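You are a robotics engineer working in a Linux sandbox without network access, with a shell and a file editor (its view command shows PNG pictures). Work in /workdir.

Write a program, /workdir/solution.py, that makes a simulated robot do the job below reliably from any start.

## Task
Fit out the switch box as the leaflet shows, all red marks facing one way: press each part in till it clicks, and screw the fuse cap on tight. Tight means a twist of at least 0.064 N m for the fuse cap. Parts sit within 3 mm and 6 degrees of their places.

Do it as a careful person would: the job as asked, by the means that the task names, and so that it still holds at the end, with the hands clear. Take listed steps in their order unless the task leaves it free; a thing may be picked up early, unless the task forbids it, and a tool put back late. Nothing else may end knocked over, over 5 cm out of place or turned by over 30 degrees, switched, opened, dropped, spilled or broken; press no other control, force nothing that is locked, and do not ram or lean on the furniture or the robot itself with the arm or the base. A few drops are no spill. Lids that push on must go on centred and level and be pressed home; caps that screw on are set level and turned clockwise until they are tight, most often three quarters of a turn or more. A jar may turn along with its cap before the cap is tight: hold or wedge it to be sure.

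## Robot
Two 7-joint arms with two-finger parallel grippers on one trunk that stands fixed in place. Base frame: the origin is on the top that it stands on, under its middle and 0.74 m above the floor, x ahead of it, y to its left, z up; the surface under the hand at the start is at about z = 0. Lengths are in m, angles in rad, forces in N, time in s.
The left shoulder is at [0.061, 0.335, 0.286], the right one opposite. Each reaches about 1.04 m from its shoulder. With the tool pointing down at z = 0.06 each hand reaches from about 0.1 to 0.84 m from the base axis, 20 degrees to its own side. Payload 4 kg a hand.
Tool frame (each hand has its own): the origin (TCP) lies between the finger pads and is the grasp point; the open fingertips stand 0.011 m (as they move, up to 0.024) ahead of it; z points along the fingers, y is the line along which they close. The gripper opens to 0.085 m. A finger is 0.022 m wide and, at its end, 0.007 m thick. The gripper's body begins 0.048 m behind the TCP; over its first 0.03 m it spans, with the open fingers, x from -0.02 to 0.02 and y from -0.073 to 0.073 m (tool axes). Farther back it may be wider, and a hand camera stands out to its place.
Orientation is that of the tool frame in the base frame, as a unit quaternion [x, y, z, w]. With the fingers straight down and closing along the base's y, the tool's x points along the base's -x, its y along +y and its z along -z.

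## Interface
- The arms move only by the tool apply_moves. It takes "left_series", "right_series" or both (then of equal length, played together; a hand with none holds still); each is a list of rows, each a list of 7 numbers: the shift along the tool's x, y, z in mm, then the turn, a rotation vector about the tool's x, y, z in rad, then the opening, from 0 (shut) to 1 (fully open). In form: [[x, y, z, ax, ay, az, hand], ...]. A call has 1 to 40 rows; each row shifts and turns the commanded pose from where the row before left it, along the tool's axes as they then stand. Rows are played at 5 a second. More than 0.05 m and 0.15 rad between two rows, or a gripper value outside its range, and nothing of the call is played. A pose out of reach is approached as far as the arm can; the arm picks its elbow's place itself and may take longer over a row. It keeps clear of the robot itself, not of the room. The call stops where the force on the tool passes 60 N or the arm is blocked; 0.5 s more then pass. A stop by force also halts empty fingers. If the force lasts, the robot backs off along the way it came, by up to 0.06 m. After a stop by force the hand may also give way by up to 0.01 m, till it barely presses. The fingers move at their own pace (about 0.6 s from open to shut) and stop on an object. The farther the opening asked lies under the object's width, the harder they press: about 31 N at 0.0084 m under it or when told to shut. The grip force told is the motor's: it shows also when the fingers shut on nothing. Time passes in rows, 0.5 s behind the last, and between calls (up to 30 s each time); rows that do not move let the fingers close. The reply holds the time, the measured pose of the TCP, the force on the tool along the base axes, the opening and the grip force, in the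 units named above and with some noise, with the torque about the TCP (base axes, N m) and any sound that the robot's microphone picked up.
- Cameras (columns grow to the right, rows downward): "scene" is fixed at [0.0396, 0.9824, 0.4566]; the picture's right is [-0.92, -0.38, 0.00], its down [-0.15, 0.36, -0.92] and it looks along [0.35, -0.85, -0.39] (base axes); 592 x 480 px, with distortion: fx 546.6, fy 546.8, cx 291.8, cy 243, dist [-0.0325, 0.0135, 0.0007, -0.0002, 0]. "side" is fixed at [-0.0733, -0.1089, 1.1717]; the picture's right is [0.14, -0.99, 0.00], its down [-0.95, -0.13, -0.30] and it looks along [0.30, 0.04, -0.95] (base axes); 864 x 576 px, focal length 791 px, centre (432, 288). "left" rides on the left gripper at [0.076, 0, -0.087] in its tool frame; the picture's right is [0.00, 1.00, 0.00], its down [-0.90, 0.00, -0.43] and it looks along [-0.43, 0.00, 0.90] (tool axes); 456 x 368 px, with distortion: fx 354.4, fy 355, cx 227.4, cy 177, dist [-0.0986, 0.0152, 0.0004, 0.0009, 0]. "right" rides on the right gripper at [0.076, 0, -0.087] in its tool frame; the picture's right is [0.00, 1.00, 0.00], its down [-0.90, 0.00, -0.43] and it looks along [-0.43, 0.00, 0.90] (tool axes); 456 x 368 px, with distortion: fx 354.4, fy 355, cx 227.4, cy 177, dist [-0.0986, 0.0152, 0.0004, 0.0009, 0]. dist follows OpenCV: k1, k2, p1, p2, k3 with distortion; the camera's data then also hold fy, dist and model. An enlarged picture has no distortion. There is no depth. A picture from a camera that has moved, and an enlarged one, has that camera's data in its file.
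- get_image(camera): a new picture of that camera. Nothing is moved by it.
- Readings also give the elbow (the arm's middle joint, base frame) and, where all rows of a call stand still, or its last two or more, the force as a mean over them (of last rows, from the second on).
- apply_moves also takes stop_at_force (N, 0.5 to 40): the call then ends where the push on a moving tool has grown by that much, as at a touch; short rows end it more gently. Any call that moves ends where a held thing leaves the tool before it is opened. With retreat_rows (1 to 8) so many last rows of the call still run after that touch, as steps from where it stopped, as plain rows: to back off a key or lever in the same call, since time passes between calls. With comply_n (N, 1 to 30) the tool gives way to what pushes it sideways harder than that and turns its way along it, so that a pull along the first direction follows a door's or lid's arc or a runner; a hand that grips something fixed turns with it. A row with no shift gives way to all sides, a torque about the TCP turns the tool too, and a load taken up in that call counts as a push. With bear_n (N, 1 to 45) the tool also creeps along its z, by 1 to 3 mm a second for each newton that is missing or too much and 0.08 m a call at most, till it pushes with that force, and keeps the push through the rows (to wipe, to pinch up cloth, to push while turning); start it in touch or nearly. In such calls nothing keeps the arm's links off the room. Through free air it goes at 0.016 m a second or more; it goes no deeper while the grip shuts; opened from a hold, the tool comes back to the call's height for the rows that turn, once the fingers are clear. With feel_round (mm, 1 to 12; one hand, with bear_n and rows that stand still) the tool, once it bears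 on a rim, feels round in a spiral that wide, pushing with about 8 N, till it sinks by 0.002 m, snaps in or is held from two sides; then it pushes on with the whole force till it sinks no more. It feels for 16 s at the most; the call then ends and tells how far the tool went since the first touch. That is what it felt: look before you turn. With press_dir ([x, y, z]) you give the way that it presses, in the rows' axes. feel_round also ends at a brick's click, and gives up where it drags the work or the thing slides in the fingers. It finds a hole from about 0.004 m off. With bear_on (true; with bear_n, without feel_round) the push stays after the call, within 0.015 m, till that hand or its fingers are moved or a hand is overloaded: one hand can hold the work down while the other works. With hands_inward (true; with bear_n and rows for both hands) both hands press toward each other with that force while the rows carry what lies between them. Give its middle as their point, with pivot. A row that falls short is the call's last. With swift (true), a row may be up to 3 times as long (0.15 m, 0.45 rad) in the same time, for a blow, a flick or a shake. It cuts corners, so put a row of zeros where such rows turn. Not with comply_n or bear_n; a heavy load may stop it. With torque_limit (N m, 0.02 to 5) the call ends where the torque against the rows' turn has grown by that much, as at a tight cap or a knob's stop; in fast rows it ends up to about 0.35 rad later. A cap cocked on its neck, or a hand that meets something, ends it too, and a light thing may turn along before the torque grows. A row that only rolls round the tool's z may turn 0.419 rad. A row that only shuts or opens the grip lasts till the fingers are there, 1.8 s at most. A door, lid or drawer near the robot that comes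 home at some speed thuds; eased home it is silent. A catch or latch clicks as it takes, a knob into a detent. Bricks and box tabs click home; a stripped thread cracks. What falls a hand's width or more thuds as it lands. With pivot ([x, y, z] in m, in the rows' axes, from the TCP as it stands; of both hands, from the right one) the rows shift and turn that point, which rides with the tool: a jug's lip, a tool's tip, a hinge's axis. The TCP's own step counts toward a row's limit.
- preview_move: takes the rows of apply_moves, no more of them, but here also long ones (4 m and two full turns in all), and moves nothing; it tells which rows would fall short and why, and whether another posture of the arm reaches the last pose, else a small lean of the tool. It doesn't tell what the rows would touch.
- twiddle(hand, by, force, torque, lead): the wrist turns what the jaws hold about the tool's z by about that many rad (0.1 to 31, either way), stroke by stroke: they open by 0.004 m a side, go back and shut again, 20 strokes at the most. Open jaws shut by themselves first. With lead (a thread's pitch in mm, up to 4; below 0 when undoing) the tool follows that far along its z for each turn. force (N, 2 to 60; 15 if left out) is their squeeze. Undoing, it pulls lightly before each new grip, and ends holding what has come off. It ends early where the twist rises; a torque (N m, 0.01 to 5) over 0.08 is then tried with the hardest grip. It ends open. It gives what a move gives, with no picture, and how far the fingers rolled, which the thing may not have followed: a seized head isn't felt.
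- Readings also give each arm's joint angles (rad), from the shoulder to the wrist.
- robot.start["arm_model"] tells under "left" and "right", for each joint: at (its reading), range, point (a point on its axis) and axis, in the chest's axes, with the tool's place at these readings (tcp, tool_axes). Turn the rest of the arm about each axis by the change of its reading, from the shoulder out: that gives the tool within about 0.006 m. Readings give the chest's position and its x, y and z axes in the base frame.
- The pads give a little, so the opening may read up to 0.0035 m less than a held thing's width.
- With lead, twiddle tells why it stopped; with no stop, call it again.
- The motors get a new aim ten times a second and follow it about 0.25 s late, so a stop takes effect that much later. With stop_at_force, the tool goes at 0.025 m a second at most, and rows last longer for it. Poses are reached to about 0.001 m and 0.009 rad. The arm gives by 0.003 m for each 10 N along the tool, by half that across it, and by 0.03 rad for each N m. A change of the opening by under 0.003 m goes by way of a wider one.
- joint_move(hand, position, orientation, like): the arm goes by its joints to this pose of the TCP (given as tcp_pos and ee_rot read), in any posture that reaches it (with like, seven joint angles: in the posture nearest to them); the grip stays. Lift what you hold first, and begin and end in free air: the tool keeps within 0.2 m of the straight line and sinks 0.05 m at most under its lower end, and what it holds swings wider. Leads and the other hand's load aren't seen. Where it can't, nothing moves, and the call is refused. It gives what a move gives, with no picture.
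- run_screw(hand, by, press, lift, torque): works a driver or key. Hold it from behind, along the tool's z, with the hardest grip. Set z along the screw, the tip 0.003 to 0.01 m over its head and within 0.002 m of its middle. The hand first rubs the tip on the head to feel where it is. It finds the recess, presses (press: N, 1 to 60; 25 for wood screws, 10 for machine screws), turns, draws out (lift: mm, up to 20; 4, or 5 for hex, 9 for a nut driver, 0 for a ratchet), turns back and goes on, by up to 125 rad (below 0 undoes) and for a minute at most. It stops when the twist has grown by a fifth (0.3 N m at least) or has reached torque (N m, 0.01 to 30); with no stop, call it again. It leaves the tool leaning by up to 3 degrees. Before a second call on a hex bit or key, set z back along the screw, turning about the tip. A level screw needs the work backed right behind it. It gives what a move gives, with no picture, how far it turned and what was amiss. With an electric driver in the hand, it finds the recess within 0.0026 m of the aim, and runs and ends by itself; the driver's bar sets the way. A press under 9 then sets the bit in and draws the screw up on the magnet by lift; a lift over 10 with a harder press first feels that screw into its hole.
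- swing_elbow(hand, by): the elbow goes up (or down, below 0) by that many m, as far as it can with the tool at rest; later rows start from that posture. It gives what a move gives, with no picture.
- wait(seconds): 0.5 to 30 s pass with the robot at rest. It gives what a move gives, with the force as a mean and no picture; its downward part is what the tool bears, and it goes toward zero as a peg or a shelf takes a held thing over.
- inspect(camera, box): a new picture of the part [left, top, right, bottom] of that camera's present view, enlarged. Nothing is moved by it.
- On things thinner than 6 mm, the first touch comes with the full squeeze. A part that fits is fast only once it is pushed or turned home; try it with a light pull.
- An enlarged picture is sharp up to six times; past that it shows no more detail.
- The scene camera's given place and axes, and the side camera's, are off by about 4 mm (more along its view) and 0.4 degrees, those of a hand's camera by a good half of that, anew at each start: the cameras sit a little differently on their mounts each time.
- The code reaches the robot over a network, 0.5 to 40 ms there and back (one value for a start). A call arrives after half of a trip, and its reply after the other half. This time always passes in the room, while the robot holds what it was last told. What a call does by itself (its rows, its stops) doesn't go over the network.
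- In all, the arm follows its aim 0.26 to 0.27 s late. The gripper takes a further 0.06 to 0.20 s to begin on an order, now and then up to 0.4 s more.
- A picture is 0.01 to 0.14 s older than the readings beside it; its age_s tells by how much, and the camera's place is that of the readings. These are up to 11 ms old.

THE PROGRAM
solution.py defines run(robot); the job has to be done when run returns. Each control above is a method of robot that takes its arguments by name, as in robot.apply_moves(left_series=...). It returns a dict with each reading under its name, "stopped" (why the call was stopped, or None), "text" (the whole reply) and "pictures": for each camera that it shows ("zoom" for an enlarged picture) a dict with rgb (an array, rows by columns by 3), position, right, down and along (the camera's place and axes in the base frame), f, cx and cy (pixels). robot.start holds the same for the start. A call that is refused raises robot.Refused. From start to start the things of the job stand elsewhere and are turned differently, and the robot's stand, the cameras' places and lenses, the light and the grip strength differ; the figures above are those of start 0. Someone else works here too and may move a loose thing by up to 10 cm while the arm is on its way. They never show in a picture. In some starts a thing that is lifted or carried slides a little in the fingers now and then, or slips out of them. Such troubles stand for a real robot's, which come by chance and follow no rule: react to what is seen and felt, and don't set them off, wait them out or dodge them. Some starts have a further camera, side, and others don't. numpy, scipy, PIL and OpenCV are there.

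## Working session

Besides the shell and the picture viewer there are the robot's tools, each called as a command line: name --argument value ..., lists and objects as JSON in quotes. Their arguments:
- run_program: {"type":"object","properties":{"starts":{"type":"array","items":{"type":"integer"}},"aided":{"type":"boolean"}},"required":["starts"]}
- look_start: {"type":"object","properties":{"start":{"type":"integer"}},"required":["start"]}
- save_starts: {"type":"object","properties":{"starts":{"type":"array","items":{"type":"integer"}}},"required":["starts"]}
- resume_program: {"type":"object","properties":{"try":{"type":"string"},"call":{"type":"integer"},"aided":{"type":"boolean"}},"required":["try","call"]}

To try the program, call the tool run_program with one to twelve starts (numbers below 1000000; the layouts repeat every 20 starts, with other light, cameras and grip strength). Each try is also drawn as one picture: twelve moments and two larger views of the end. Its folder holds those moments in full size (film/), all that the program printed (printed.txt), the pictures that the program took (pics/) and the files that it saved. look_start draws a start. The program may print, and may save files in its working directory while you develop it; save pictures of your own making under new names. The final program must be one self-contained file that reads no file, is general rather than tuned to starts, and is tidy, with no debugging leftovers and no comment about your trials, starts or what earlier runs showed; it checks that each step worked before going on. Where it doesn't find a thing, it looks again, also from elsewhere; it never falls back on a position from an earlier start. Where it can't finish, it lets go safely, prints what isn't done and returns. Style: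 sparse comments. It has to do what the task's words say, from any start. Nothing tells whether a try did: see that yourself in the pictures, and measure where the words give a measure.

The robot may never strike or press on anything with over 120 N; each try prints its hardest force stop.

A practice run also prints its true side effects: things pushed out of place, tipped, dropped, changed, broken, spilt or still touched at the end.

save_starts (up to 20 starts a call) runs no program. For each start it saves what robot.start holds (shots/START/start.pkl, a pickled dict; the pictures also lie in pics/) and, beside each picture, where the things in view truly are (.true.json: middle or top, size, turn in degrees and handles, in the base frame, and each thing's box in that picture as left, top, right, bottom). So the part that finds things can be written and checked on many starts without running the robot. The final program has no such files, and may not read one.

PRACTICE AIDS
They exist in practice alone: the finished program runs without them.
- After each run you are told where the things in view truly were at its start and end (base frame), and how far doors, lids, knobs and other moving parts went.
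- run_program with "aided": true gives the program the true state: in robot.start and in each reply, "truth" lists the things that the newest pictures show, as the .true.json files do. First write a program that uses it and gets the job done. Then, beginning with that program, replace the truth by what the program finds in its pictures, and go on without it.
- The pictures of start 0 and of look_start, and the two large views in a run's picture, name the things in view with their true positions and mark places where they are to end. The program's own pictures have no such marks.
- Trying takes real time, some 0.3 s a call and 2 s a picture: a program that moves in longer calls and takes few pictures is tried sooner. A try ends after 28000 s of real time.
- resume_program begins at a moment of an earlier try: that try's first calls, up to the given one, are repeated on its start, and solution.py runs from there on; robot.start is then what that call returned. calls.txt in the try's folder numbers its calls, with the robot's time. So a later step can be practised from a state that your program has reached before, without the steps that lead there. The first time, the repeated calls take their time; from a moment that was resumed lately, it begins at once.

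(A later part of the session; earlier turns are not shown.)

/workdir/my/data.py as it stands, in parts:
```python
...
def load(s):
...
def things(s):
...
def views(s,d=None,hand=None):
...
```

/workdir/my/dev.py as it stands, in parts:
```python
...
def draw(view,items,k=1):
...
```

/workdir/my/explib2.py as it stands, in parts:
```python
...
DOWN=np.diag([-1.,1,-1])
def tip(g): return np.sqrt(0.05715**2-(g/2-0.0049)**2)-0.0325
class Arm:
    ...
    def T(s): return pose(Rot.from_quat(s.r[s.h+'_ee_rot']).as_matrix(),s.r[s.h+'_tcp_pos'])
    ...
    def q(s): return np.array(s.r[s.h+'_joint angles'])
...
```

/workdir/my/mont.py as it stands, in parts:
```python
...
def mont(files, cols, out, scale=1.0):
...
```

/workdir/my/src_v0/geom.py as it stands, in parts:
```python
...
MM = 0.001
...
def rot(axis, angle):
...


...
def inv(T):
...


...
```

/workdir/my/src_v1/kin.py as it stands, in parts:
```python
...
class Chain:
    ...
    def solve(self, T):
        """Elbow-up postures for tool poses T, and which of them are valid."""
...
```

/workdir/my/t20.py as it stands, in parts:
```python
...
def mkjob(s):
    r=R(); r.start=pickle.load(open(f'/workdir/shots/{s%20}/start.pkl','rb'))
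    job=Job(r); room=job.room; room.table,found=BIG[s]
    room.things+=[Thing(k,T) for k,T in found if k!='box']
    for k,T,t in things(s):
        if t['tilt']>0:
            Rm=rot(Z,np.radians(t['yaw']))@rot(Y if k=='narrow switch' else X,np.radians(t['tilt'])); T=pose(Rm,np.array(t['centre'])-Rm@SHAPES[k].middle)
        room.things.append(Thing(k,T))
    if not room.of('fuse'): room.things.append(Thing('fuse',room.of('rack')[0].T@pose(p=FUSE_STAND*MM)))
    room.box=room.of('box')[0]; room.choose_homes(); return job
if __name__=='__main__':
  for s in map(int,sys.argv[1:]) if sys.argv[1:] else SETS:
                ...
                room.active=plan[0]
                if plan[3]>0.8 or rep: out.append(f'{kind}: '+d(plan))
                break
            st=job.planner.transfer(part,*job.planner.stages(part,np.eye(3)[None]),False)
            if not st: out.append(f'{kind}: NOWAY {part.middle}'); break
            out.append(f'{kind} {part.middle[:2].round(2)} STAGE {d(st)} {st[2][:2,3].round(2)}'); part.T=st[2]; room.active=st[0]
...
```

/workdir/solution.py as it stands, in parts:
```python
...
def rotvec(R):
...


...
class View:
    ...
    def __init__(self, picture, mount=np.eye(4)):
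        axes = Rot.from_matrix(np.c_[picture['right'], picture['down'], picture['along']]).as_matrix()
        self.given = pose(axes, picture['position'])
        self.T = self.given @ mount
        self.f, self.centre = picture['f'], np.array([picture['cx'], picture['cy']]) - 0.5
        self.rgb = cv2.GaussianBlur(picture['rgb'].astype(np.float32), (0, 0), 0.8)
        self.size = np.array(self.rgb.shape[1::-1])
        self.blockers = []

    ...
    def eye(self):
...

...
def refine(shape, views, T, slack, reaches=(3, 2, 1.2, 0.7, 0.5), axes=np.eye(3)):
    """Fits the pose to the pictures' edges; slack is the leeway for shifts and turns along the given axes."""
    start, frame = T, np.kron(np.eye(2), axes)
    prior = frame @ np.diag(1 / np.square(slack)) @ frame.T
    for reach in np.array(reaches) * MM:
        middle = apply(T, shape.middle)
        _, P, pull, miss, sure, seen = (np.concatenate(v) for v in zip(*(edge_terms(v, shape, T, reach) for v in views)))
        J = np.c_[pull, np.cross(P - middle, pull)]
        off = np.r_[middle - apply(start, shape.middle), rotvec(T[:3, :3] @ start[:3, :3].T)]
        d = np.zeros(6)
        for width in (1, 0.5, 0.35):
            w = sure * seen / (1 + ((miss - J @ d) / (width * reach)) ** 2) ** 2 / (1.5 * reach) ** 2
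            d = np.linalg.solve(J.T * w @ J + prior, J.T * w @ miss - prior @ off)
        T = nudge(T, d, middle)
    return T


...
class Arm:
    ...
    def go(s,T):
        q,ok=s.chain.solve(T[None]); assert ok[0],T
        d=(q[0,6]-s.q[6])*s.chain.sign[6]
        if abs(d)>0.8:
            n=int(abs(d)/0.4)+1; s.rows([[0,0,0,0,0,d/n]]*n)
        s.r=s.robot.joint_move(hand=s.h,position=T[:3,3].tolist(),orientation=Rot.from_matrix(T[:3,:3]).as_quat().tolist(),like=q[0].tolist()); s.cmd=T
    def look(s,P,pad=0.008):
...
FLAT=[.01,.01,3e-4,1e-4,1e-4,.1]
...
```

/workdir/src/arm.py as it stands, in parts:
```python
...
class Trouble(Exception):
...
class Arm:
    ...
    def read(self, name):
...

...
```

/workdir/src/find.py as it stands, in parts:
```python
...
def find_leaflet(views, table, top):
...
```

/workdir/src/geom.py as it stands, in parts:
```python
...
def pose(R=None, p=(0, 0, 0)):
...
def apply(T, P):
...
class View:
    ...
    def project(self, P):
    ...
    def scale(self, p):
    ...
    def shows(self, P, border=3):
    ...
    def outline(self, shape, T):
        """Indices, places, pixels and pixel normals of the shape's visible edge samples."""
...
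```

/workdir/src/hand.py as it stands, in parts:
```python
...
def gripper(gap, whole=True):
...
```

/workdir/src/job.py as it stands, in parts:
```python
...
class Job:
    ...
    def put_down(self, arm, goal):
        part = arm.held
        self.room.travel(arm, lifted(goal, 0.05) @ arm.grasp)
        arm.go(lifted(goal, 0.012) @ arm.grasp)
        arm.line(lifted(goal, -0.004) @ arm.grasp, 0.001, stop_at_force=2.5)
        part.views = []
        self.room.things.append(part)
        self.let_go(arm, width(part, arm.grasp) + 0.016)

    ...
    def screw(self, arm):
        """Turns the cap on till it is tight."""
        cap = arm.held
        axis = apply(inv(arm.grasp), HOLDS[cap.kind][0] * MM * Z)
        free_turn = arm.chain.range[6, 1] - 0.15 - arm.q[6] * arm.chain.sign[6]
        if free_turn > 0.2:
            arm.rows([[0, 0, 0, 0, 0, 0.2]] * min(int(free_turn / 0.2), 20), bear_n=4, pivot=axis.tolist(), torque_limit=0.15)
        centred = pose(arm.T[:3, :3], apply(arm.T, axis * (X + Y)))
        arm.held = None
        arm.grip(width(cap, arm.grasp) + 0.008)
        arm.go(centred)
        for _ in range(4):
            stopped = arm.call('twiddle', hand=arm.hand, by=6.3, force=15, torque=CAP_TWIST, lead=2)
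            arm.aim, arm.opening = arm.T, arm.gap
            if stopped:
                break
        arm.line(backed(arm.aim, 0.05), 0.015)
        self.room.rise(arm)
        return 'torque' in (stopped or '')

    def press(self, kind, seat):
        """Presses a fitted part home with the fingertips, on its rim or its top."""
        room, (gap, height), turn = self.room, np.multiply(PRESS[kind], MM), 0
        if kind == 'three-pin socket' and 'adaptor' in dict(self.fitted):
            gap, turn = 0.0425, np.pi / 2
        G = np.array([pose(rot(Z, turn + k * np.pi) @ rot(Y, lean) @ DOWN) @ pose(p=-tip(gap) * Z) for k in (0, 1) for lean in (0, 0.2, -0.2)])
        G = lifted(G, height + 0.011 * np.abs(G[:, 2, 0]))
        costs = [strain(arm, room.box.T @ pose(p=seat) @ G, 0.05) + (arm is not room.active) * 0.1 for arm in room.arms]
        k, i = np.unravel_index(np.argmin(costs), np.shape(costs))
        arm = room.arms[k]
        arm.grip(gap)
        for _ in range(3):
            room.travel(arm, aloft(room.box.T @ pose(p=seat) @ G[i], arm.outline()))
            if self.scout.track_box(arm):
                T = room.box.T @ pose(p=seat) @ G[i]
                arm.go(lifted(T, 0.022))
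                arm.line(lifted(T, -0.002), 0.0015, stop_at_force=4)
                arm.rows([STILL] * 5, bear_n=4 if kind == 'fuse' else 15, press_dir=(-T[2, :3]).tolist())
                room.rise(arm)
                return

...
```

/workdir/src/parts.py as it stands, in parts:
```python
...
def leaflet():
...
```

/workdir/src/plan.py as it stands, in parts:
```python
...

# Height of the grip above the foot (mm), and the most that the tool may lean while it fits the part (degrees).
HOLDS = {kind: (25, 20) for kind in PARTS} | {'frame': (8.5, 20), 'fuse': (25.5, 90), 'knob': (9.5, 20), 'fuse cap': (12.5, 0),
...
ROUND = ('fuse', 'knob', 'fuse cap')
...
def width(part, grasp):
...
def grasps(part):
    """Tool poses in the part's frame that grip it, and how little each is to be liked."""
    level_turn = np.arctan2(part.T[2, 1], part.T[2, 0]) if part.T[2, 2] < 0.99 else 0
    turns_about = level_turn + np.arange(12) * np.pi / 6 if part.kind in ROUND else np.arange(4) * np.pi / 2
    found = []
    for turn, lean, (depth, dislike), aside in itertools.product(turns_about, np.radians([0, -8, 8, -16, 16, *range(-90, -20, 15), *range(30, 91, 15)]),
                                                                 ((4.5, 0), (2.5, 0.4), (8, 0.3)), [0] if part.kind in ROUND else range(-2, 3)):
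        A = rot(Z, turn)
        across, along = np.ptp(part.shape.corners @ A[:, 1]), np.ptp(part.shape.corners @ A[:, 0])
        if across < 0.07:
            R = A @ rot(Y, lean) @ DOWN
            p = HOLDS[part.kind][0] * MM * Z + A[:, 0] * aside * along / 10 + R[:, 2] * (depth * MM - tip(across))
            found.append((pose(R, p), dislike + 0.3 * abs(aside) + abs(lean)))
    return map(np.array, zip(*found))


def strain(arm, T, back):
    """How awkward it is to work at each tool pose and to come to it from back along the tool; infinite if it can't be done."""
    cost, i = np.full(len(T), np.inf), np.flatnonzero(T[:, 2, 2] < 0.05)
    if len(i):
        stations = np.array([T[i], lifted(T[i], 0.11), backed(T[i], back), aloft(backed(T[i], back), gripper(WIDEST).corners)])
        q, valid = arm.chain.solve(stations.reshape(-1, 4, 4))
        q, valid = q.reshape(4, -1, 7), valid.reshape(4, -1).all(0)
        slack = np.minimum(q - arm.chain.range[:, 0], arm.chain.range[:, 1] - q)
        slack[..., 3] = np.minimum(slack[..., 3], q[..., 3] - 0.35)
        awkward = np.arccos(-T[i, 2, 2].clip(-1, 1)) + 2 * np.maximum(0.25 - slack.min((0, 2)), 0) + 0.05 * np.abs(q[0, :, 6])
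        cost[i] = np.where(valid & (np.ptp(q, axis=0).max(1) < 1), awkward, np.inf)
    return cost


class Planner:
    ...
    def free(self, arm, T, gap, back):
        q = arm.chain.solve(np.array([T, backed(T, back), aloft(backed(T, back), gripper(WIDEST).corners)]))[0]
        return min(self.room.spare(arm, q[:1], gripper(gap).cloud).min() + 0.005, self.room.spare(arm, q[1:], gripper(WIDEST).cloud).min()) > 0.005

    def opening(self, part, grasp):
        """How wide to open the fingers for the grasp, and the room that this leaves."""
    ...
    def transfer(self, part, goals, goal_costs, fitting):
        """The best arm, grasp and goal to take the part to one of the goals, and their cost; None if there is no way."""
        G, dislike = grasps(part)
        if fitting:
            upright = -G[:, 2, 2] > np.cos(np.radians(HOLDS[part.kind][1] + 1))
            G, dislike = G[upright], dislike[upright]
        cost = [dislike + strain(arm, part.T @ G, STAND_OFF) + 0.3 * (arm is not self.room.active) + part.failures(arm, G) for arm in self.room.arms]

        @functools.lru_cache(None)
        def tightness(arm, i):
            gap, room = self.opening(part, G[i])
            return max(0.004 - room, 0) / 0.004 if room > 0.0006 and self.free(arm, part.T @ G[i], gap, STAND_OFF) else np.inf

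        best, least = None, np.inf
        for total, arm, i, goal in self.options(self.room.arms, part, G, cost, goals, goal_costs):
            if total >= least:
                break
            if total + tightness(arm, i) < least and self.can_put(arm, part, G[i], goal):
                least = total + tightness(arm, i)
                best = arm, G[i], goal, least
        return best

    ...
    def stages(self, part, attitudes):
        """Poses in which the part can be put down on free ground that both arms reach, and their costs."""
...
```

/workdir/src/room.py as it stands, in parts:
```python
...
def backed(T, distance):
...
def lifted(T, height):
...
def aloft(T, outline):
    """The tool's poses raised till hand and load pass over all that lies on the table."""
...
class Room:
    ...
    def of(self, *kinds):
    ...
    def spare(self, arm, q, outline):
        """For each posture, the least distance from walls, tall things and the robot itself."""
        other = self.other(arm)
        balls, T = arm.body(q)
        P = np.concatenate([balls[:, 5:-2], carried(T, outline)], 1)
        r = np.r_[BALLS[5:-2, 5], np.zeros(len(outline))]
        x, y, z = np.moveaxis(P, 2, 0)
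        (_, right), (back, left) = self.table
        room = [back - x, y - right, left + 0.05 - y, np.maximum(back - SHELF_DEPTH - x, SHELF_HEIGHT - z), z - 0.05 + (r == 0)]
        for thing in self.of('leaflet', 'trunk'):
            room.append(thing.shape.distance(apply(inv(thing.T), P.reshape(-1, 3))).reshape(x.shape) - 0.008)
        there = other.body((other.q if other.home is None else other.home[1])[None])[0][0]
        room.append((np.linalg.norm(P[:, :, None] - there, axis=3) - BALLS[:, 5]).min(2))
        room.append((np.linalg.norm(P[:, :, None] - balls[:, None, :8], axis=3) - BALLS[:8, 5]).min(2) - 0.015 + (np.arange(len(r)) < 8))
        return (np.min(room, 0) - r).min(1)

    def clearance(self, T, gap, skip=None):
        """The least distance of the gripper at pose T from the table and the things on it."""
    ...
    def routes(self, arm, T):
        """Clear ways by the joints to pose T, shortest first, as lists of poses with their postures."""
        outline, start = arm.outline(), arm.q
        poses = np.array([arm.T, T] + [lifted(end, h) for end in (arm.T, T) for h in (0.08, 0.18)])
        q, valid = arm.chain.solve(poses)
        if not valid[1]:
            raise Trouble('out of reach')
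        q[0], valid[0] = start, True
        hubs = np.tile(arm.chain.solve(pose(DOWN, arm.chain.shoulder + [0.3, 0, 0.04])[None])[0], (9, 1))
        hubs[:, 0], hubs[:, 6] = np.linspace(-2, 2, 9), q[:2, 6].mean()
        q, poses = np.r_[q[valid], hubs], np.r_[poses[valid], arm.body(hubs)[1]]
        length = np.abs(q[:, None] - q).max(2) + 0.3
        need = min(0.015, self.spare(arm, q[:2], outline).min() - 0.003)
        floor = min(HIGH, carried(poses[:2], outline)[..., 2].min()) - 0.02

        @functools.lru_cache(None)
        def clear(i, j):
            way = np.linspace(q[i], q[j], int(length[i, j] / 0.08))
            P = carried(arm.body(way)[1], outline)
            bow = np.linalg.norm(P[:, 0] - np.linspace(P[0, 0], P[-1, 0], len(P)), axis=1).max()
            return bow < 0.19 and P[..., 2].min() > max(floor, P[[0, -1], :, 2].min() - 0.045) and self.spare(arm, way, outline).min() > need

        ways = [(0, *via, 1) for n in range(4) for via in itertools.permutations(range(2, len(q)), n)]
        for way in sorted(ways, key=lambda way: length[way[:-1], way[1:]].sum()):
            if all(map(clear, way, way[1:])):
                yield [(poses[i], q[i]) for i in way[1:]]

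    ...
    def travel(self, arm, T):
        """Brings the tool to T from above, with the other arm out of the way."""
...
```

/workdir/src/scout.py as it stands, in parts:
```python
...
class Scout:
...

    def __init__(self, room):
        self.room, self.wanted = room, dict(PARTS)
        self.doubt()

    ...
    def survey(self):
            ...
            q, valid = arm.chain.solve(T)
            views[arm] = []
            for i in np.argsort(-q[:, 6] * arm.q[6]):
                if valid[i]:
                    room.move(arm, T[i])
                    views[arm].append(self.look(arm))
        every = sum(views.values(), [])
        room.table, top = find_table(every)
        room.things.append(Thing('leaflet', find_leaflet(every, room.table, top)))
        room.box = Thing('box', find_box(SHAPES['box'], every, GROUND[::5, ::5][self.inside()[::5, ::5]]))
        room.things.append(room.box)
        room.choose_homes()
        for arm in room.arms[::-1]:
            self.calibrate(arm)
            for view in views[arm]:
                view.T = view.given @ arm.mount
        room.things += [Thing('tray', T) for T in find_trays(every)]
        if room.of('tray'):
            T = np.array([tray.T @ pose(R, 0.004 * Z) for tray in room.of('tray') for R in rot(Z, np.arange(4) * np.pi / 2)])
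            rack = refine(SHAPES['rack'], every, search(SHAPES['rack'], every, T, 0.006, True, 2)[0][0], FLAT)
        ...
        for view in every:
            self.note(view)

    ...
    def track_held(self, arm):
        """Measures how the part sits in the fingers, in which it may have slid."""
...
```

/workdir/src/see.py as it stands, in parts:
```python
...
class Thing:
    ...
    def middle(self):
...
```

```bash
cd /workdir/my; export OMP_NUM_THREADS=1 OPENBLAS_NUM_THREADS=1; cat > t21.py <<'E'
from t20 import *
ims=[]
for s,kind,idx in ((25,'adaptor',0),(35,'narrow switch',1),(37,'night lamp',0),(39,'fuse cap',0)):
    job=mkjob(s); room=job.room; part=room.of(kind)[idx]
    V=views(s); sc=[v.shows(part.corners,40).all()*v.scale(part.middle)*(v.project(part.middle)[1]<700) for v in V]
    for i in np.argsort(sc)[::-1][:2]:
        v=V[i]; u=v.project(part.middle).astype(int); im=draw(v,[(part.shape,part.T)]); im=np.pad(im,((200,200),(200,200),(0,0)))
        ims.append(im[u[1]+20:u[1]+380,u[0]+20:u[0]+380])
    G,dis=grasps(part)
    for arm in room.arms:
        c=dis+strain(arm,part.T@G,0.1); ok=np.flatnonzero(np.isfinite(c))
        r=[(job.planner.opening(part,G[i])[1],job.planner.free(arm,part.T@G[i],0.06,0.1),np.degrees(np.arccos(-G[i][2,2])).round(),round(c[i],1)) for i in ok]
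        print(s,kind,part.middle,arm.hand,len(ok),sum(x[0]>0.0006 for x in r),sum(x[1] for x in r),[(round(x[0]*1000,1),*map(float,x[1:])) for x in sorted(r,key=lambda x:-x[0])[:6]])
mont(ims,4,'m1.png',1)
E
python3 t21.py
```

```text
25 adaptor [ 0.173 -0.382  0.021] left 90 0 0 [(np.float64(-58.5), 0.0, 60.0, 3.7), (np.float64(-58.5), 0.0, 60.0, 3.3), (np.float64(-58.5), 0.0, 60.0, 3.0), (np.float64(-58.5), 0.0, 60.0, 2.7), (np.float64(-58.5), 0.0, 60.0, 3.0), (np.float64(-58.5), 0.0, 60.0, 3.3)]
25 adaptor [ 0.173 -0.382  0.021] right 417 0 0 [(np.float64(-37.4), 0.0, 16.0, 3.0), (np.float64(-37.9), 0.0, 16.0, 2.6), (np.float64(-41.6), 0.0, 16.0, 2.7), (np.float64(-42.1), 0.0, 16.0, 2.3), (np.float64(-45.7), 0.0, 16.0, 2.4), (np.float64(-46.3), 0.0, 16.0, 2.0)]
35 narrow switch [0.563 0.238 0.012] left 84 0 0 [(np.float64(-5.2), 0.0, 90.0, 3.2), (np.float64(-5.2), 0.0, 90.0, 2.7), (np.float64(-6.5), 0.0, 90.0, 2.3), (np.float64(-6.5), 0.0, 90.0, 2.8), (np.float64(-6.8), 0.0, 90.0, 2.4), (np.float64(-6.8), 0.0, 90.0, 2.9)]
35 narrow switch [0.563 0.238 0.012] right 34 0 0 [(np.float64(-63.9), 0.0, 75.0, 3.5), (np.float64(-64.1), 0.0, 75.0, 3.8), (np.float64(-65.5), 0.0, 75.0, 3.9), (np.float64(-66.0), 0.0, 75.0, 3.6), (np.float64(-68.1), 0.0, 90.0, 3.8), (np.float64(-68.1), 0.0, 90.0, 3.5)]
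37 night lamp [ 0.352 -0.437  0.021] left 90 0 0 [(np.float64(-58.5), 0.0, 60.0, 3.3), (np.float64(-58.5), 0.0, 60.0, 3.0), (np.float64(-58.5), 0.0, 60.0, 2.7), (np.float64(-58.5), 0.0, 60.0, 3.0), (np.float64(-58.5), 0.0, 60.0, 3.3), (np.float64(-58.5), 0.0, 60.0, 3.7)]
37 night lamp [ 0.352 -0.437  0.021] right 295 33 58 [(np.float64(9.6), 1.0, 90.0, 2.7), (np.float64(9.6), 1.0, 90.0, 2.6), (np.float64(7.6), 1.0, 90.0, 2.3), (np.float64(7.6), 1.0, 90.0, 2.2), (np.float64(6.4), 1.0, 75.0, 2.9), (np.float64(6.4), 1.0, 75.0, 3.0)]
39 fuse cap [ 0.258 -0.408  0.014] left 113 0 38 [(np.float64(0.5), 1.0, 30.0, 1.6), (np.float64(0.5), 1.0, 30.0, 1.5), (np.float64(-0.6), 0.0, 16.0, 1.0), (np.float64(-0.6), 0.0, 16.0, 1.3), (np.float64(-1.4), 1.0, 30.0, 1.2), (np.float64(-1.4), 1.0, 30.0, 1.1)]
39 fuse cap [ 0.258 -0.408  0.014] right 143 0 78 [(np.float64(-1.4), 0.0, 30.0, 1.9), (np.float64(-1.4), 0.0, 30.0, 1.4), (np.float64(-1.4), 0.0, 45.0, 1.9), (np.float64(-1.5), 0.0, 45.0, 2.0), (np.float64(-2.1), 1.0, 30.0, 1.7), (np.float64(-2.2), 0.0, 45.0, 1.6)]
```

View /workdir/my/m1.png

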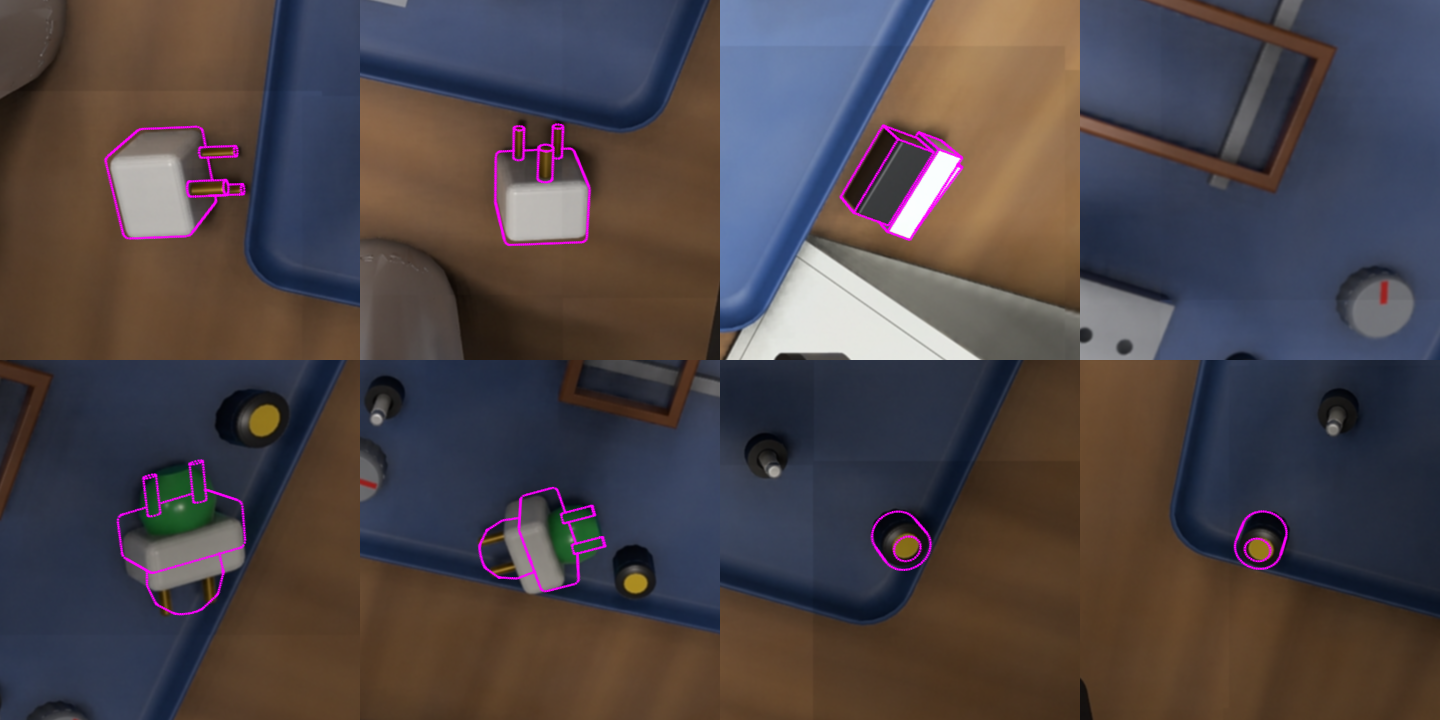

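```bash
cd /workdir && python3 - <<'E'
s=open('src/plan.py').read()
a=s.index("# Height of the grip"); b=s.index("ROUND =")
s=s[:a]+'''# Heights of the grip above the foot (mm), and the most that the tool may lean while it fits the part (degrees).
HOLDS = {kind: ([25], 20) for kind in PARTS} | {'frame': ([8.5], 20), 'fuse': ([25.5], 90), 'knob': ([9.5], 20), 'fuse cap': ([12.5, 17.5], 0),
                                                  'adaptor': ([32.5, 39], 60), 'night lamp': ([26.5, 31], 60)}
LEANS = np.radians([0, -8, 8, -16, 16, *range(30, 181, 15), *range(-165, -20, 15)])
'''+s[b:]
a=s.index("    found = []\n    for turn, lean"); b=s.index("def strain")
s=s[:a]+'''    heights, found = HOLDS[part.kind][0], []
    for A, lean in itertools.product(rot(Z, turns_about), LEANS):
        along, across = np.ptp(part.shape.corners @ A[:, :2], axis=0)
        R = A @ rot(Y, lean) @ DOWN
        if across < 0.07 and part.T[2, :3] @ R[:, 2] < 0.05:
            for height, (depth, dislike), aside in itertools.product(heights, ((4.5, 0), (2.5, 0.4), (8, 0.3)), [0] if part.kind in ROUND else range(-2, 3)):
                p = height * MM * Z + A[:, 0] * aside * along / 10 + R[:, 2] * (depth * MM - tip(across))
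                found.append((pose(R, p), dislike + 0.3 * abs(aside) + abs(lean) + 0.08 * (height - heights[0])))
    return map(np.array, zip(*found))


'''+s[b:]
s=s.replace("upright = -G[:, 2, 2] > np.cos(np.radians(HOLDS[part.kind][1] + 1))\n            G, dislike = G[upright], dislike[upright]","dislike[-G[:, 2, 2] < np.cos(np.radians(HOLDS[part.kind][1] + 1))] = np.inf")
open('src/plan.py','w').write(s)
s=open('src/job.py').read()
s=s.replace("axis = apply(inv(arm.grasp), HOLDS[cap.kind][0] * MM * Z)","axis = apply(inv(arm.grasp), cap.shape.middle)")
s=s.replace('''        self.room.travel(arm, lifted(goal, 0.05) @ arm.grasp)
''','''        self.room.travel(arm, aloft(goal @ arm.grasp, arm.outline()))
        self.scout.track_held(arm)
''')
open('src/job.py','w').write(s)
s=open('my/t20.py').read()
s=s.replace("np.radians(t['tilt']))","np.radians(t['tilt'])*(-1 if s==37 else 1))")
s=s.replace("            if not st: out","            if not st: st=job.planner.transfer(part,*job.planner.stages(part,rot(np.array([X,-X,Y,-Y]),np.pi/2)),False); out.append('side')\n            if not st: out")
s=s.replace("if plan[3]>0.8 or rep","if plan[3]>1.8 or rep or not part.upright").replace("range(3)","range(4)")
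open('my/t20.py','w').write(s)
E
cd my; export OMP_NUM_THREADS=1 OPENBLAS_NUM_THREADS=1; timeout 560 python3 t20.py 20 21 23 25 > a.txt 2>&1 & timeout 560 python3 t20.py 35 37 38 39 > b.txt 2>&1; wait; cat a.txt b.txt; df -h /workdir | tail -1
```

```text
0 6 s homes [[0.27, 0.48], [0.24, -0.52]] 
    night lamp: l c2.3 lean45 tilt2
1 6 s homes [[0.2, 0.55], [0.31, -0.41]] 
    narrow switch: l c2.2 lean16 tilt16
    night lamp: r c0.7 lean0 tilt38
3 7 s homes [[0.24, 0.52], [0.29, -0.45]] 
    fuse cap [ 0.25 -0.48] STAGE r c0.8 lean8 tilt8 [0.24 0.04]
    fuse cap: r c0.0 lean0 tilt0
    adaptor: r c0.4 lean0 tilt9
    night lamp: l c0.6 lean0 tilt12
5 48 s homes [[0.22, 0.53], [0.3, -0.43]] 
    side
    adaptor [ 0.17 -0.38] STAGE r c3.7 lean120 tilt30 [0.26 0.08]
    adaptor [0.24 0.06] STAGE l c3.1 lean45 tilt45 [0.24 0.06]
    adaptor: l c0.1 lean0 tilt0
    night lamp [ 0.26 -0.08] STAGE l c3.7 lean60 tilt30 [ 0.18 -0.02]
    night lamp: l c0.1 lean0 tilt0
15 12 s homes [[0.29, 0.45], [0.26, -0.5]] 
    side
    narrow switch: NOWAY [0.563 0.238 0.012]
    two-pin socket [0.18 0.41] STAGE l c2.1 lean30 tilt30 [0.36 0.24]
    two-pin socket: l c0.1 lean0 tilt0
17 5 s homes [[0.24, 0.52], [0.29, -0.45]] 
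    night lamp: r c3.7 lean45 tilt45
18 18 s homes [[0.32, 0.33], [0.05, -0.59]] 
    narrow switch [0.21 0.28] STAGE l c3.2 lean45 tilt39 [ 0.42 -0.18]
    narrow switch: l c0.1 lean0 tilt0
    two-pin socket [0.13 0.01] STAGE l c0.3 lean0 tilt0 [ 0.42 -0.18]
    two-pin socket: l c0.1 lean0 tilt0
    fuse: r c2.4 lean30 tilt30
    fuse cap [ 0.2  -0.63] STAGE r c0.2 lean0 tilt0 [ 0.4 -0.2]
    fuse cap: l c0.3 lean0 tilt0
    adaptor: r c1.5 lean8 tilt3
19 8 s homes [[0.24, 0.52], [0.29, -0.45]] 
    fuse cap [ 0.26 -0.41] STAGE l c2.5 lean16 tilt16 [0.26 0.1 ]
    fuse cap: l c0.1 lean0 tilt0
/dev/vda        252G  2.1G   80G   3% /
```

```bash
cd /workdir/my; export OMP_NUM_THREADS=1 OPENBLAS_NUM_THREADS=1; cat > t21.py <<'E'
from t20 import *
job=mkjob(35); room=job.room; part=room.of('narrow switch')[1]; arm=room.arms[0]
G,dis=grasps(part); c=dis+strain(arm,part.T@G,0.1); ok=np.flatnonzero(np.isfinite(c))
rows={}
for i in ok:
    T=part.T@G[i]; w=width(part,G[i]); q=arm.chain.solve(np.array([T,backed(T,.1)]))[0]
    r=(job.planner.opening(part,G[i])[1]*1000,room.spare(arm,q[:1],gripper(w+0.008).cloud)[0]*1000,room.spare(arm,q[1:],gripper(WIDEST).cloud)[0]*1000,room.clearance(T,w+.008,room.of('leaflet')[0])*1000)
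    k=tuple(T[:3,2].round(1))+(round(T[0,0],1),round(T[1,0],1))
    if k not in rows or min(r[:2])>min(rows[k][:2]): rows[k]=r
for k,r in rows.items(): print(np.array(k),np.round(r,1))
print([ (t.kind,t.middle.round(3)) for t in room.things if np.linalg.norm(t.middle-part.middle)<0.2])
V=views(35); L=room.of('leaflet')[0]
sc=[v.shows(L.corners,0).mean() for v in V]
mont([draw(V[i],[(L.shape,L.T),(part.shape,part.T)]) for i in np.argsort(sc)[::-1][:2]],2,'m1.png',0.55)
E
python3 t21.py
```

```text
[ 0.4 -0.  -0.9 -0.9  0. ] [-0.8 -6.6 57.1  4. ]
[ 0.1 -0.  -1.  -1.   0. ] [-5.2 -7.1 36.5  4. ]
[-0. -1.  0.  1. -0.] [-68.1 -92.3 -92.3 -53.7]
[ 0.2 -1.   0.   1.   0.2] [ -72.2 -101.  -103.7  -56.4]
[-0.4  0.  -0.9  0.9 -0. ] [-17.8 -25.1 -57.6   4. ]
[-0.2  0.  -1.   1.  -0. ] [-12.  -19.3  11.4   4. ]
[ 0.1 -0.  -1.   1.  -0. ] [-5.2 -7.2 32.   4. ]
[ 0.4 -0.  -0.9  0.9 -0. ] [-0.8 -6.6 57.1  4. ]
[ 0.6 -0.  -0.8  0.8 -0. ] [ 1.6 -4.9 40.8  4. ]
[ 0.2 -1.   0.  -1.  -0.2] [ -72.2 -101.  -103.7  -56.4]
[-0. -1.  0. -1.  0.] [-68.1 -92.3 -92.3 -53.7]
[('tray', array([0.371, 0.29 , 0.008])), ('narrow switch', array([0.563, 0.238, 0.012])), ('pilot lamp', array([0.438, 0.199, 0.02 ])), ('three-pin socket', array([0.459, 0.339, 0.019]))]
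```

View /workdir/my/m1.png

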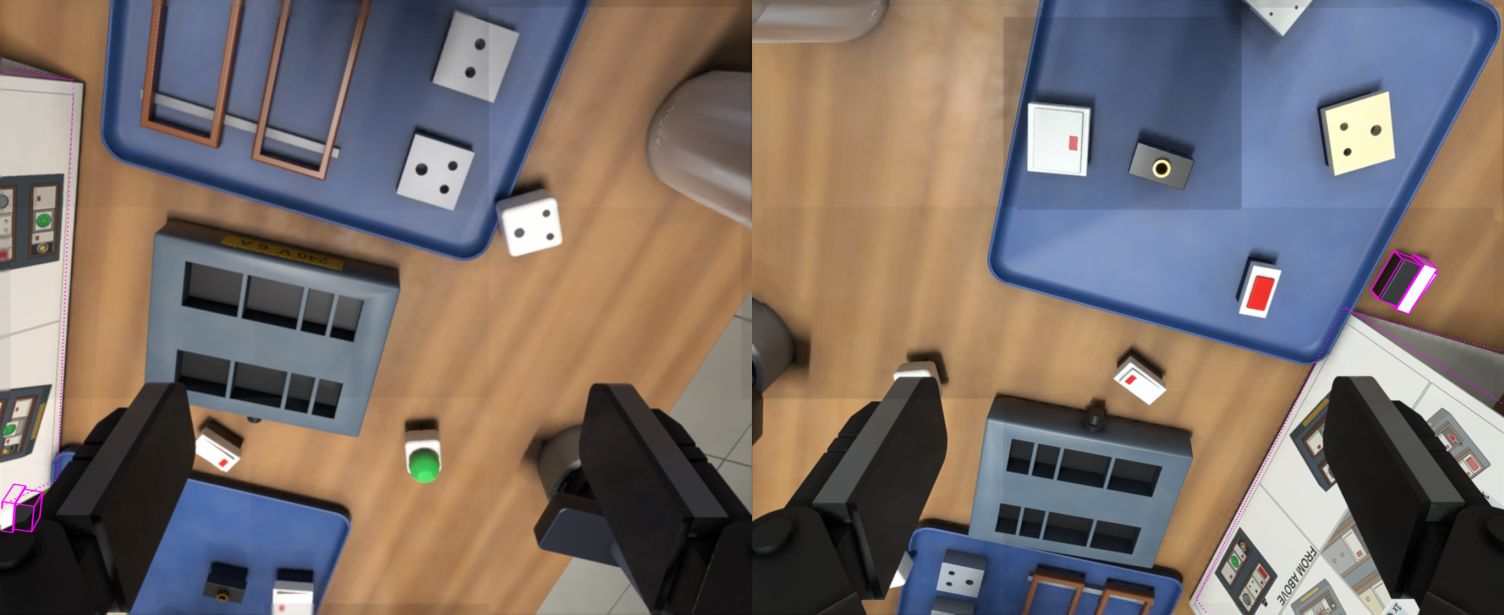

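```bash
cd /workdir && python3 - <<'E'
s=open('src/room.py').read()
s=s.replace("room = [back - x, y - right, left + 0.05 - y,","room = [back - 0.01 - x, y - right - 0.01, left + 0.05 - y,")
s=s.replace(".reshape(x.shape) - 0.008)",".reshape(x.shape))").replace("need = min(0.015,","need = min(0.02,")
open('src/room.py','w').write(s)
s=open('src/plan.py').read()
s=s.replace("return min(self.room.spare(arm, q[:1], gripper(gap).cloud).min() + 0.005, self.room.spare(arm, q[1:], gripper(WIDEST).cloud).min()) > 0.005",
"return self.room.spare(arm, q[:1], gripper(gap).cloud)[0] > 0 and self.room.spare(arm, q[1:], gripper(WIDEST).cloud).min() > 0.01")
open('src/plan.py','w').write(s)
s=open('src/scout.py').read()
s=s.replace("""        room.things.append(Thing('leaflet', find_leaflet(every, room.table, top)))
""","""        leaflet = Thing('leaflet', find_leaflet(every, room.table, top))
""").replace("room.things.append(room.box)","room.things += [leaflet, room.box]")
s=s.replace("""        room.things += [Thing('tray', T)""","""        leaflet.T = refine(leaflet.shape, every, leaflet.T, FLAT, (8, 5, 3, 2))
        room.things += [Thing('tray', T)""")
open('src/scout.py','w').write(s)
E
cat > my/devtail.py <<'E'


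# ---- development harness ----
import pickle, time, traceback
np.set_printoptions(precision=1, suppress=True, linewidth=200)
LOG = []
class Recorder:
    def __init__(s, robot): s.robot, s.start, s.Refused, s.calls, s.t, s.n = robot, robot.start, robot.Refused, [], 0, 0
    def __getattr__(s, name):
        def call(**k):
            s.n += 1
            try: r = getattr(s.robot, name)(**k)
            except s.robot.Refused as e:
                s.calls.append((name, k, str(e))); say('REFUSED', name, str(e)[:200]); raise
            keep = dict(r)
            if 'pictures' in r: keep['pictures'] = {c: dict(p, rgb=cv2.imencode('.png', p['rgb'])[1]) for c, p in r['pictures'].items()}
            s.calls.append((name, k, keep)); s.t = r.get('t', s.t)
            if name != 'inspect':
                extra = [l for l in r['text'].split('\n') if not l.startswith(('left_', 'right_', 'chest', 't:', 'stops so far')) and 'joints allow' not in l and not l.startswith('truth')]
                h = k.get('hand') or ('left' if 'left_series' in k else 'right')
                opts = {a: b for a, b in k.items() if a in ('stop_at_force', 'bear_n', 'feel_round', 'torque_limit')}
                if extra or opts or name == 'twiddle': say('  ', name[:5], h[0], opts or '', np.array(r[h + '_tcp_pos']) * 1000, 'F', r[h + '_contact_force'], 'gap', r[h + '_finger_gap'], ' / '.join(extra)[:330])
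            return r
        return call
def say(*a):
    LOG.append(f'{REC.n:4d} {REC.t:6.1f} ' + ' '.join(map(str, a)))
    if ECHO: print(LOG[-1])
def ps(T): return f"{T[:3, 3] * 1000} yaw {np.degrees(np.arctan2(T[1, 0], T[0, 0])):.1f} tilt {np.degrees(np.arccos(min(1, T[2, 2]))):.1f}"
def ts(t): return t and f"{t.kind} mid {t.middle * 1000} yaw {np.degrees(np.arctan2(t.T[1, 0], t.T[0, 0])):.1f} tilt {np.degrees(np.arccos(min(1, t.T[2, 2]))):.1f} fit {t.fit:.2f} v{len(t.views)}"
def delta(A, B): D = inv(A) @ B; return f"{D[:3, 3] * 1000} {np.degrees(rotvec(D[:3, :3]))}"
def wrap(cls, name, before=None, after=None):
    f = getattr(cls, name)
    def g(*a, **k):
        b = before(*a, **k) if before else None
        r = f(*a, **k)
        if after: after(r, b, *a, **k)
        return r
    setattr(cls, name, g)
ECHO, STASH = False, {}
_support, _judged = support, judged
def support(*a, **k):
    r = STASH['support'] = _support(*a, **k); return r
def judged(*a, **k):
    r = _judged(*a, **k); STASH.setdefault('judged', []).append(r); STASH['judged'] = STASH['judged'][-9:]; return r
wrap(Scout, 'survey', after=lambda r, b, s: say('table', s.room.table.ravel() * 1000, *[f'| {t.kind} {ps(t.T)}' for t in s.room.of('leaflet', 'tray', 'rack', 'box')]))
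wrap(Scout, 'calibrate', after=lambda r, b, s, arm: say('calib', arm.hand, delta(np.eye(4), arm.mount), 'box', ps(s.room.box.T), 'sup %.2f' % STASH['support'][0]))
wrap(Scout, 'find_box', after=lambda r, b, s, arm: say('FOUND BOX', ps(s.room.box.T), 'sup %.2f' % STASH['support'][0]))
wrap(Scout, 'add', after=lambda r, b, s, part: say('add', ts(part)))
wrap(Scout, 'visit', after=lambda r, b, s, spot, d, *a, **k: say('visit', r.hand, spot * 1000, d))
wrap(Scout, 'examine', after=lambda r, b, s, arm, part: say('examined', part.kind, '->', delta(part.T, r.T) if r else 'GONE'))
wrap(Scout, 'doubt', after=lambda r, b, s, spot=None: spot is not None and say('DOUBT', spot * 1000))
wrap(Scout, 'seek', after=lambda r, b, s, c: (len(c) > 1 or not r) and say('seek', r, len(s.room.of(*PARTS)), 'parts'))
wrap(Scout, 'track_box', lambda s, *a: s.room.box.T, lambda r, b, s, *a: say('box', delta(b, s.room.box.T), 'sup %.2f %.0f' % STASH['support']))
wrap(Scout, 'track_held', lambda s, arm: arm.grasp, lambda r, b, s, arm: say('held', (inv(arm.grasp)[:3, 3] - inv(b)[:3, 3]) * 1000, np.degrees(rotvec(inv(arm.grasp)[:3, :3] @ b[:3, :3])), 'fit %.2f %.2f' % (STASH['judged'][0].fit, max(t.fit for t in STASH['judged'][1:]))))
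wrap(Planner, 'transfer', after=lambda r, b, s, part, g, c, fitting: say('plan', 'direct' if fitting else 'STAGE', r and f"{r[0].hand} cost {r[3]:.1f} lean {np.degrees(np.arccos(np.clip(-r[1][2, 2], -1, 1))):.0f} goal {r[2][:3, 3] * 1000}"))
wrap(Job, 'step', lambda s, kind, *a: say('==', kind), lambda r, b, s, kind, *a: say('done', kind, 'clicks', s.room.readings['clicks']))
wrap(Job, 'pick', after=lambda r, b, s, arm, part, G: say('pick', r, 'gap %.1f' % (arm.gap * 1000)))
wrap(Job, 'push_in', lambda s, arm, goal, e: say('over', delta(goal, arm.held.T)), lambda r, b, s, arm, goal, e: say('in', r, delta(goal, arm.held.T)))
wrap(Job, 'ease', after=lambda r, b, s, arm, p: say('eased', arm.read('contact_force')))
wrap(Job, 'seated', after=lambda r, b, s, arm, kind, seat: say('seated', r, delta(s.room.box.T @ pose(p=seat), STASH['judged'][-1].T), 'fit %.2f' % STASH['judged'][-1].fit))
wrap(Job, 'press', lambda s, kind, seat: say('PRESS', kind))
_init = Trouble.__init__
def _trouble(s, *a): _init(s, *a); say('TROUBLE', *a)
Trouble.__init__ = _trouble
_run = run
def run(robot):
    global REC
    REC, t0 = Recorder(robot), time.process_time()
    try: _run(REC)
    except Exception: say('CRASH', traceback.format_exc()); print(LOG[-1])
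    say('end cpu %.0f' % (time.process_time() - t0)); print(LOG[-1])
    if not hasattr(robot, 'replay'):
        open('log.txt', 'w').write('\n'.join(LOG) + '\n'); pickle.dump((dict(robot.start), REC.calls), open('rec.pkl', 'wb'))
E
cat > my/mk.sh <<'E'
#!/bin/bash
# mk.sh [dev] [out]: builds solution.py
cd /workdir; python3 - "$@" <<'P'
import re,sys
parts=[re.sub(r'(?m)^from (geom|kin|parts|find|hand|see|arm|room|plan|scout) import \*\n','',open(f'src/{m}.py').read()).strip('\n') for m in 'geom parts find hand see kin arm room plan scout job'.split()]
s='\n\n\n'.join(parts)+'\n'
if sys.argv[1:2]==['dev']: s+=open('my/devtail.py').read()
open(sys.argv[2] if sys.argv[2:] else 'solution.py','w').write(s)
P
E
chmod +x my/mk.sh; my/mk.sh dev; cat > my/replay.py <<'E'
# replay.py RUN [from-call]: runs the present source against a recorded try, up to the first call that differs
import sys,pickle,subprocess,cv2,numpy as np,glob,os
class Diverged(BaseException): pass
class Replay:
    replay=True
    class Refused(Exception): pass
    def __init__(s,run,loose=False,stop=None):
        s.start,s.calls=pickle.load(open(glob.glob(f'/workdir/runs/{run}*/rec.pkl')[0] if '/' not in run else run,'rb')); s.i=0; s.loose=loose; s.stop=stop
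    def __getattr__(s,name):
        def call(**k):
            if s.i>=len(s.calls) or s.i==s.stop: raise Diverged('end')
            n,kk,r=s.calls[s.i]; s.i+=1
            if n!=name or (name=='joint_move' and np.abs(np.subtract(k['position'],kk['position'])).max()>0.02): raise Diverged(f'call {s.i}: {name} vs {n}')
            if isinstance(r,str): raise s.Refused(r)
            r=dict(r)
            if 'pictures' in r: r['pictures']={c:dict(p,rgb=cv2.imdecode(p['rgb'],1)) for c,p in r['pictures'].items()}
            return r
        return call
def program(path=None):
    if not path: path=f'/tmp/dev_{os.getpid()}.py'; subprocess.run(['/workdir/my/mk.sh','dev',path])
    g={'__name__':'sol'}; exec(compile(open(path).read(),path,'exec'),g); return g
def until(run,stop,g=None):
    "replays up to call `stop`; gives the program's globals and the job"
    g=g or program(); jobs=[]; g['wrap'](g['Job'],'__init__',lambda s,r:jobs.append(s))
    try: g['run'](Replay(run,stop=stop))
    except Diverged as e: print('stopped:',e)
    return g,jobs[0]
if __name__=='__main__':
    g,job=until(sys.argv[1],int(sys.argv[3]) if sys.argv[3:] else None)
    print('\n'.join(l for l in g['LOG'] if int(l[:4])>=int((sys.argv+[0])[2])))
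E
cd my; export OMP_NUM_THREADS=1 OPENBLAS_NUM_THREADS=1; python3 t20.py 35; python3 -c "
import ast;ast.parse(open('/workdir/solution.py').read())"; wc /workdir/solution.py
```

```text
15 17 s homes [[0.29, 0.45], [0.26, -0.5]] 
    side
    narrow switch [0.56 0.24] STAGE l c5.1 lean120 tilt36 [0.36 0.2 ]
    narrow switch [0.36 0.22] STAGE l c3.2 lean45 tilt45 [ 0.18 -0.08]
    narrow switch: l c0.1 lean0 tilt0
    two-pin socket [0.18 0.41] STAGE l c2.1 lean30 tilt30 [0.36 0.24]
    two-pin socket: l c0.1 lean0 tilt0
 1713 10972 86660 /workdir/solution.py
```

run_program --starts '[4,9]' --aided true

```text
start 4: the program ran to its end; ended at 215 s after 88 calls; force stops 0; side effects: none; picture: runs/020_start4/film.png
truly, at the start (base frame, m): cartridge fuse middle [0.258, -0.355, 0.02], turned -85.0 degrees; switch box middle [0.269, 0.028, 0.021], turned 76.0 degrees; pilot lamp module middle [0.32, 0.357, 0.021], turned -32.0 degrees; narrow switch module middle [0.354, 0.235, 0.021], turned 116.0 degrees; three-pin socket module middle [0.413, 0.326, 0.019], turned 157.0 degrees; fan regulator module middle [0.371, 0.43, 0.025], turned -125.0 degrees; fuse holder module middle [0.24, 0.323, 0.022], turned 38.0 degrees; narrow switch module middle [0.674, 0.299, 0.017], turned 68.0 degrees; two-pin socket module middle [0.464, 0.44, 0.019], turned 124.0 degrees; wide switch module middle [0.471, 0.092, 0.017], turned -142.0 degrees; trim frame middle [0.358, -0.241, 0.016], turned -85.0 degrees; trim frame middle [0.443, -0.234, 0.016], turned -85.0 degrees; regulator knob middle [0.419, -0.36, 0.013], turned 71.0 degrees; fuse cap middle [0.205, -0.156, 0.014], turned 88.0 degrees; three-pin adaptor middle [0.297, -0.404, 0.028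], turned 74.0 degrees; plug-in night lamp middle [0.216, -0.396, 0.035], turned 99.0 degrees
truly, at the end (base frame, m): cartridge fuse middle [0.258, -0.355, 0.02], turned -85.0 degrees; switch box middle [0.269, 0.028, 0.021], turned 76.0 degrees; pilot lamp module middle [0.32, 0.357, 0.021], turned -32.0 degrees; narrow switch module middle [0.354, 0.235, 0.021], turned 116.0 degrees; three-pin socket module middle [0.413, 0.326, 0.019], turned 157.0 degrees; fan regulator module middle [0.371, 0.43, 0.025], turned -125.0 degrees; fuse holder module middle [0.24, 0.323, 0.022], turned 38.0 degrees; narrow switch module middle [0.674, 0.299, 0.017], turned 68.0 degrees; two-pin socket module middle [0.464, 0.44, 0.019], turned 124.0 degrees; wide switch module middle [0.471, 0.092, 0.017], turned -142.0 degrees; trim frame middle [0.358, -0.241, 0.016], turned -85.0 degrees; trim frame middle [0.443, -0.234, 0.016], turned -85.0 degrees; regulator knob middle [0.419, -0.36, 0.013], turned 71.0 degrees; fuse cap middle [0.205, -0.156, 0.014], turned 88.0 degrees; three-pin adaptor middle [0.297, -0.404, 0.028], turned 74.0 degrees; plug-in night lamp middle [0.216, -0.396, 0.035], turned 99.0 degrees
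Stopped: no clear way.
Not done: pilot lamp, narrow switch, three-pin socket, fan regulator, fuse holder, narrow switch, two-pin socket, wide switch, frame, frame, fuse, knob, fuse cap, adaptor, night lamp.
  88  215.1 end cpu 27

start 9: the program ran to its end; ended at 1075 s after 614 calls; force stops 0; side effects: none; picture: runs/020_start9/film.png
truly, at the start (base frame, m): cartridge fuse middle [0.276, -0.335, 0.02], turned -90.0 degrees; switch box middle [0.266, 0.061, 0.021], turned -84.0 degrees; pilot lamp module middle [0.437, 0.136, 0.017], turned -156.0 degrees; narrow switch module middle [0.251, 0.479, 0.021], turned 91.0 degrees; three-pin socket module middle [0.435, 0.318, 0.019], turned 120.0 degrees; fan regulator module middle [0.389, 0.423, 0.025], turned -89.0 degrees; fuse holder module middle [0.465, -0.015, 0.018], turned 113.0 degrees; narrow switch module middle [0.23, 0.407, 0.021], turned 177.0 degrees; two-pin socket module middle [0.454, 0.43, 0.019], turned -169.0 degrees; wide switch module middle [0.31, 0.26, 0.021], turned -96.0 degrees; trim frame middle [0.386, -0.23, 0.016], turned -90.0 degrees; trim frame middle [0.471, -0.23, 0.016], turned -90.0 degrees; regulator knob middle [0.447, -0.467, 0.009], turned -141.0 degrees; fuse cap middle [0.414, -0.084, 0.01], turned -96.0 degrees; three-pin adaptor middle [0.574, -0.317, 0.024], turned 156.0 degrees; plug-in night lamp middle [0.301, -0.386, 0.035], turned 85.0 degrees
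truly, at the end (base frame, m): switch box middle [0.266, 0.061, 0.021], turned -84.0 degrees; pilot lamp module middle [0.294, 0.126, 0.041], turned -84.0 degrees; narrow switch module middle [0.296, 0.101, 0.041], turned -85.0 degrees; three-pin socket module middle [0.3, 0.064, 0.039], turned -84.0 degrees; fan regulator module middle [0.305, 0.014, 0.045], turned -85.0 degrees; fuse holder module middle [0.21, 0.118, 0.042], turned 96.0 degrees; narrow switch module middle [0.212, 0.093, 0.041], turned -84.0 degrees; two-pin socket module middle [0.216, 0.056, 0.039], turned 96.0 degrees; wide switch module middle [0.221, 0.006, 0.041], turned -84.0 degrees; trim frame middle [0.3, 0.064, 0.047], turned -85.0 degrees; trim frame middle [0.216, 0.056, 0.047], turned -84.0 degrees; regulator knob middle [0.305, 0.014, 0.063], turned -84.0 degrees; fuse cap middle [0.21, 0.118, 0.064], turned 164.0 degrees; three-pin adaptor middle [0.3, 0.064, 0.062], turned -84.0 degrees; plug-in night lamp middle [0.216, 0.058, 0.071], turned -84.0 degrees; blue parts tray middle [0.371, -0.27, 0.012], turned -90.0 degrees
narrow switch: the narrow switch cannot be fitted as it is held
fan regulator: the fan regulator was not in the grip
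fuse holder: no way to grip the fuse holder
fuse cap: no way to grip the fuse cap
Stopped: stopped in row 3 (right hand): the held thing left the tool; the commanded pose is now the measured one.
The switch box is fitted out.
 614 1075.3 end cpu 156
```

```bash
cd /workdir && cat runs/020_start4/log.txt | cut -c1-250; echo; cut -c1-230 runs/020_start9/log.txt | head -150
```

```text
cat: runs/020_start4/log.txt: No such file or directory
cut: runs/020_start9/log.txt: No such file or directory
```

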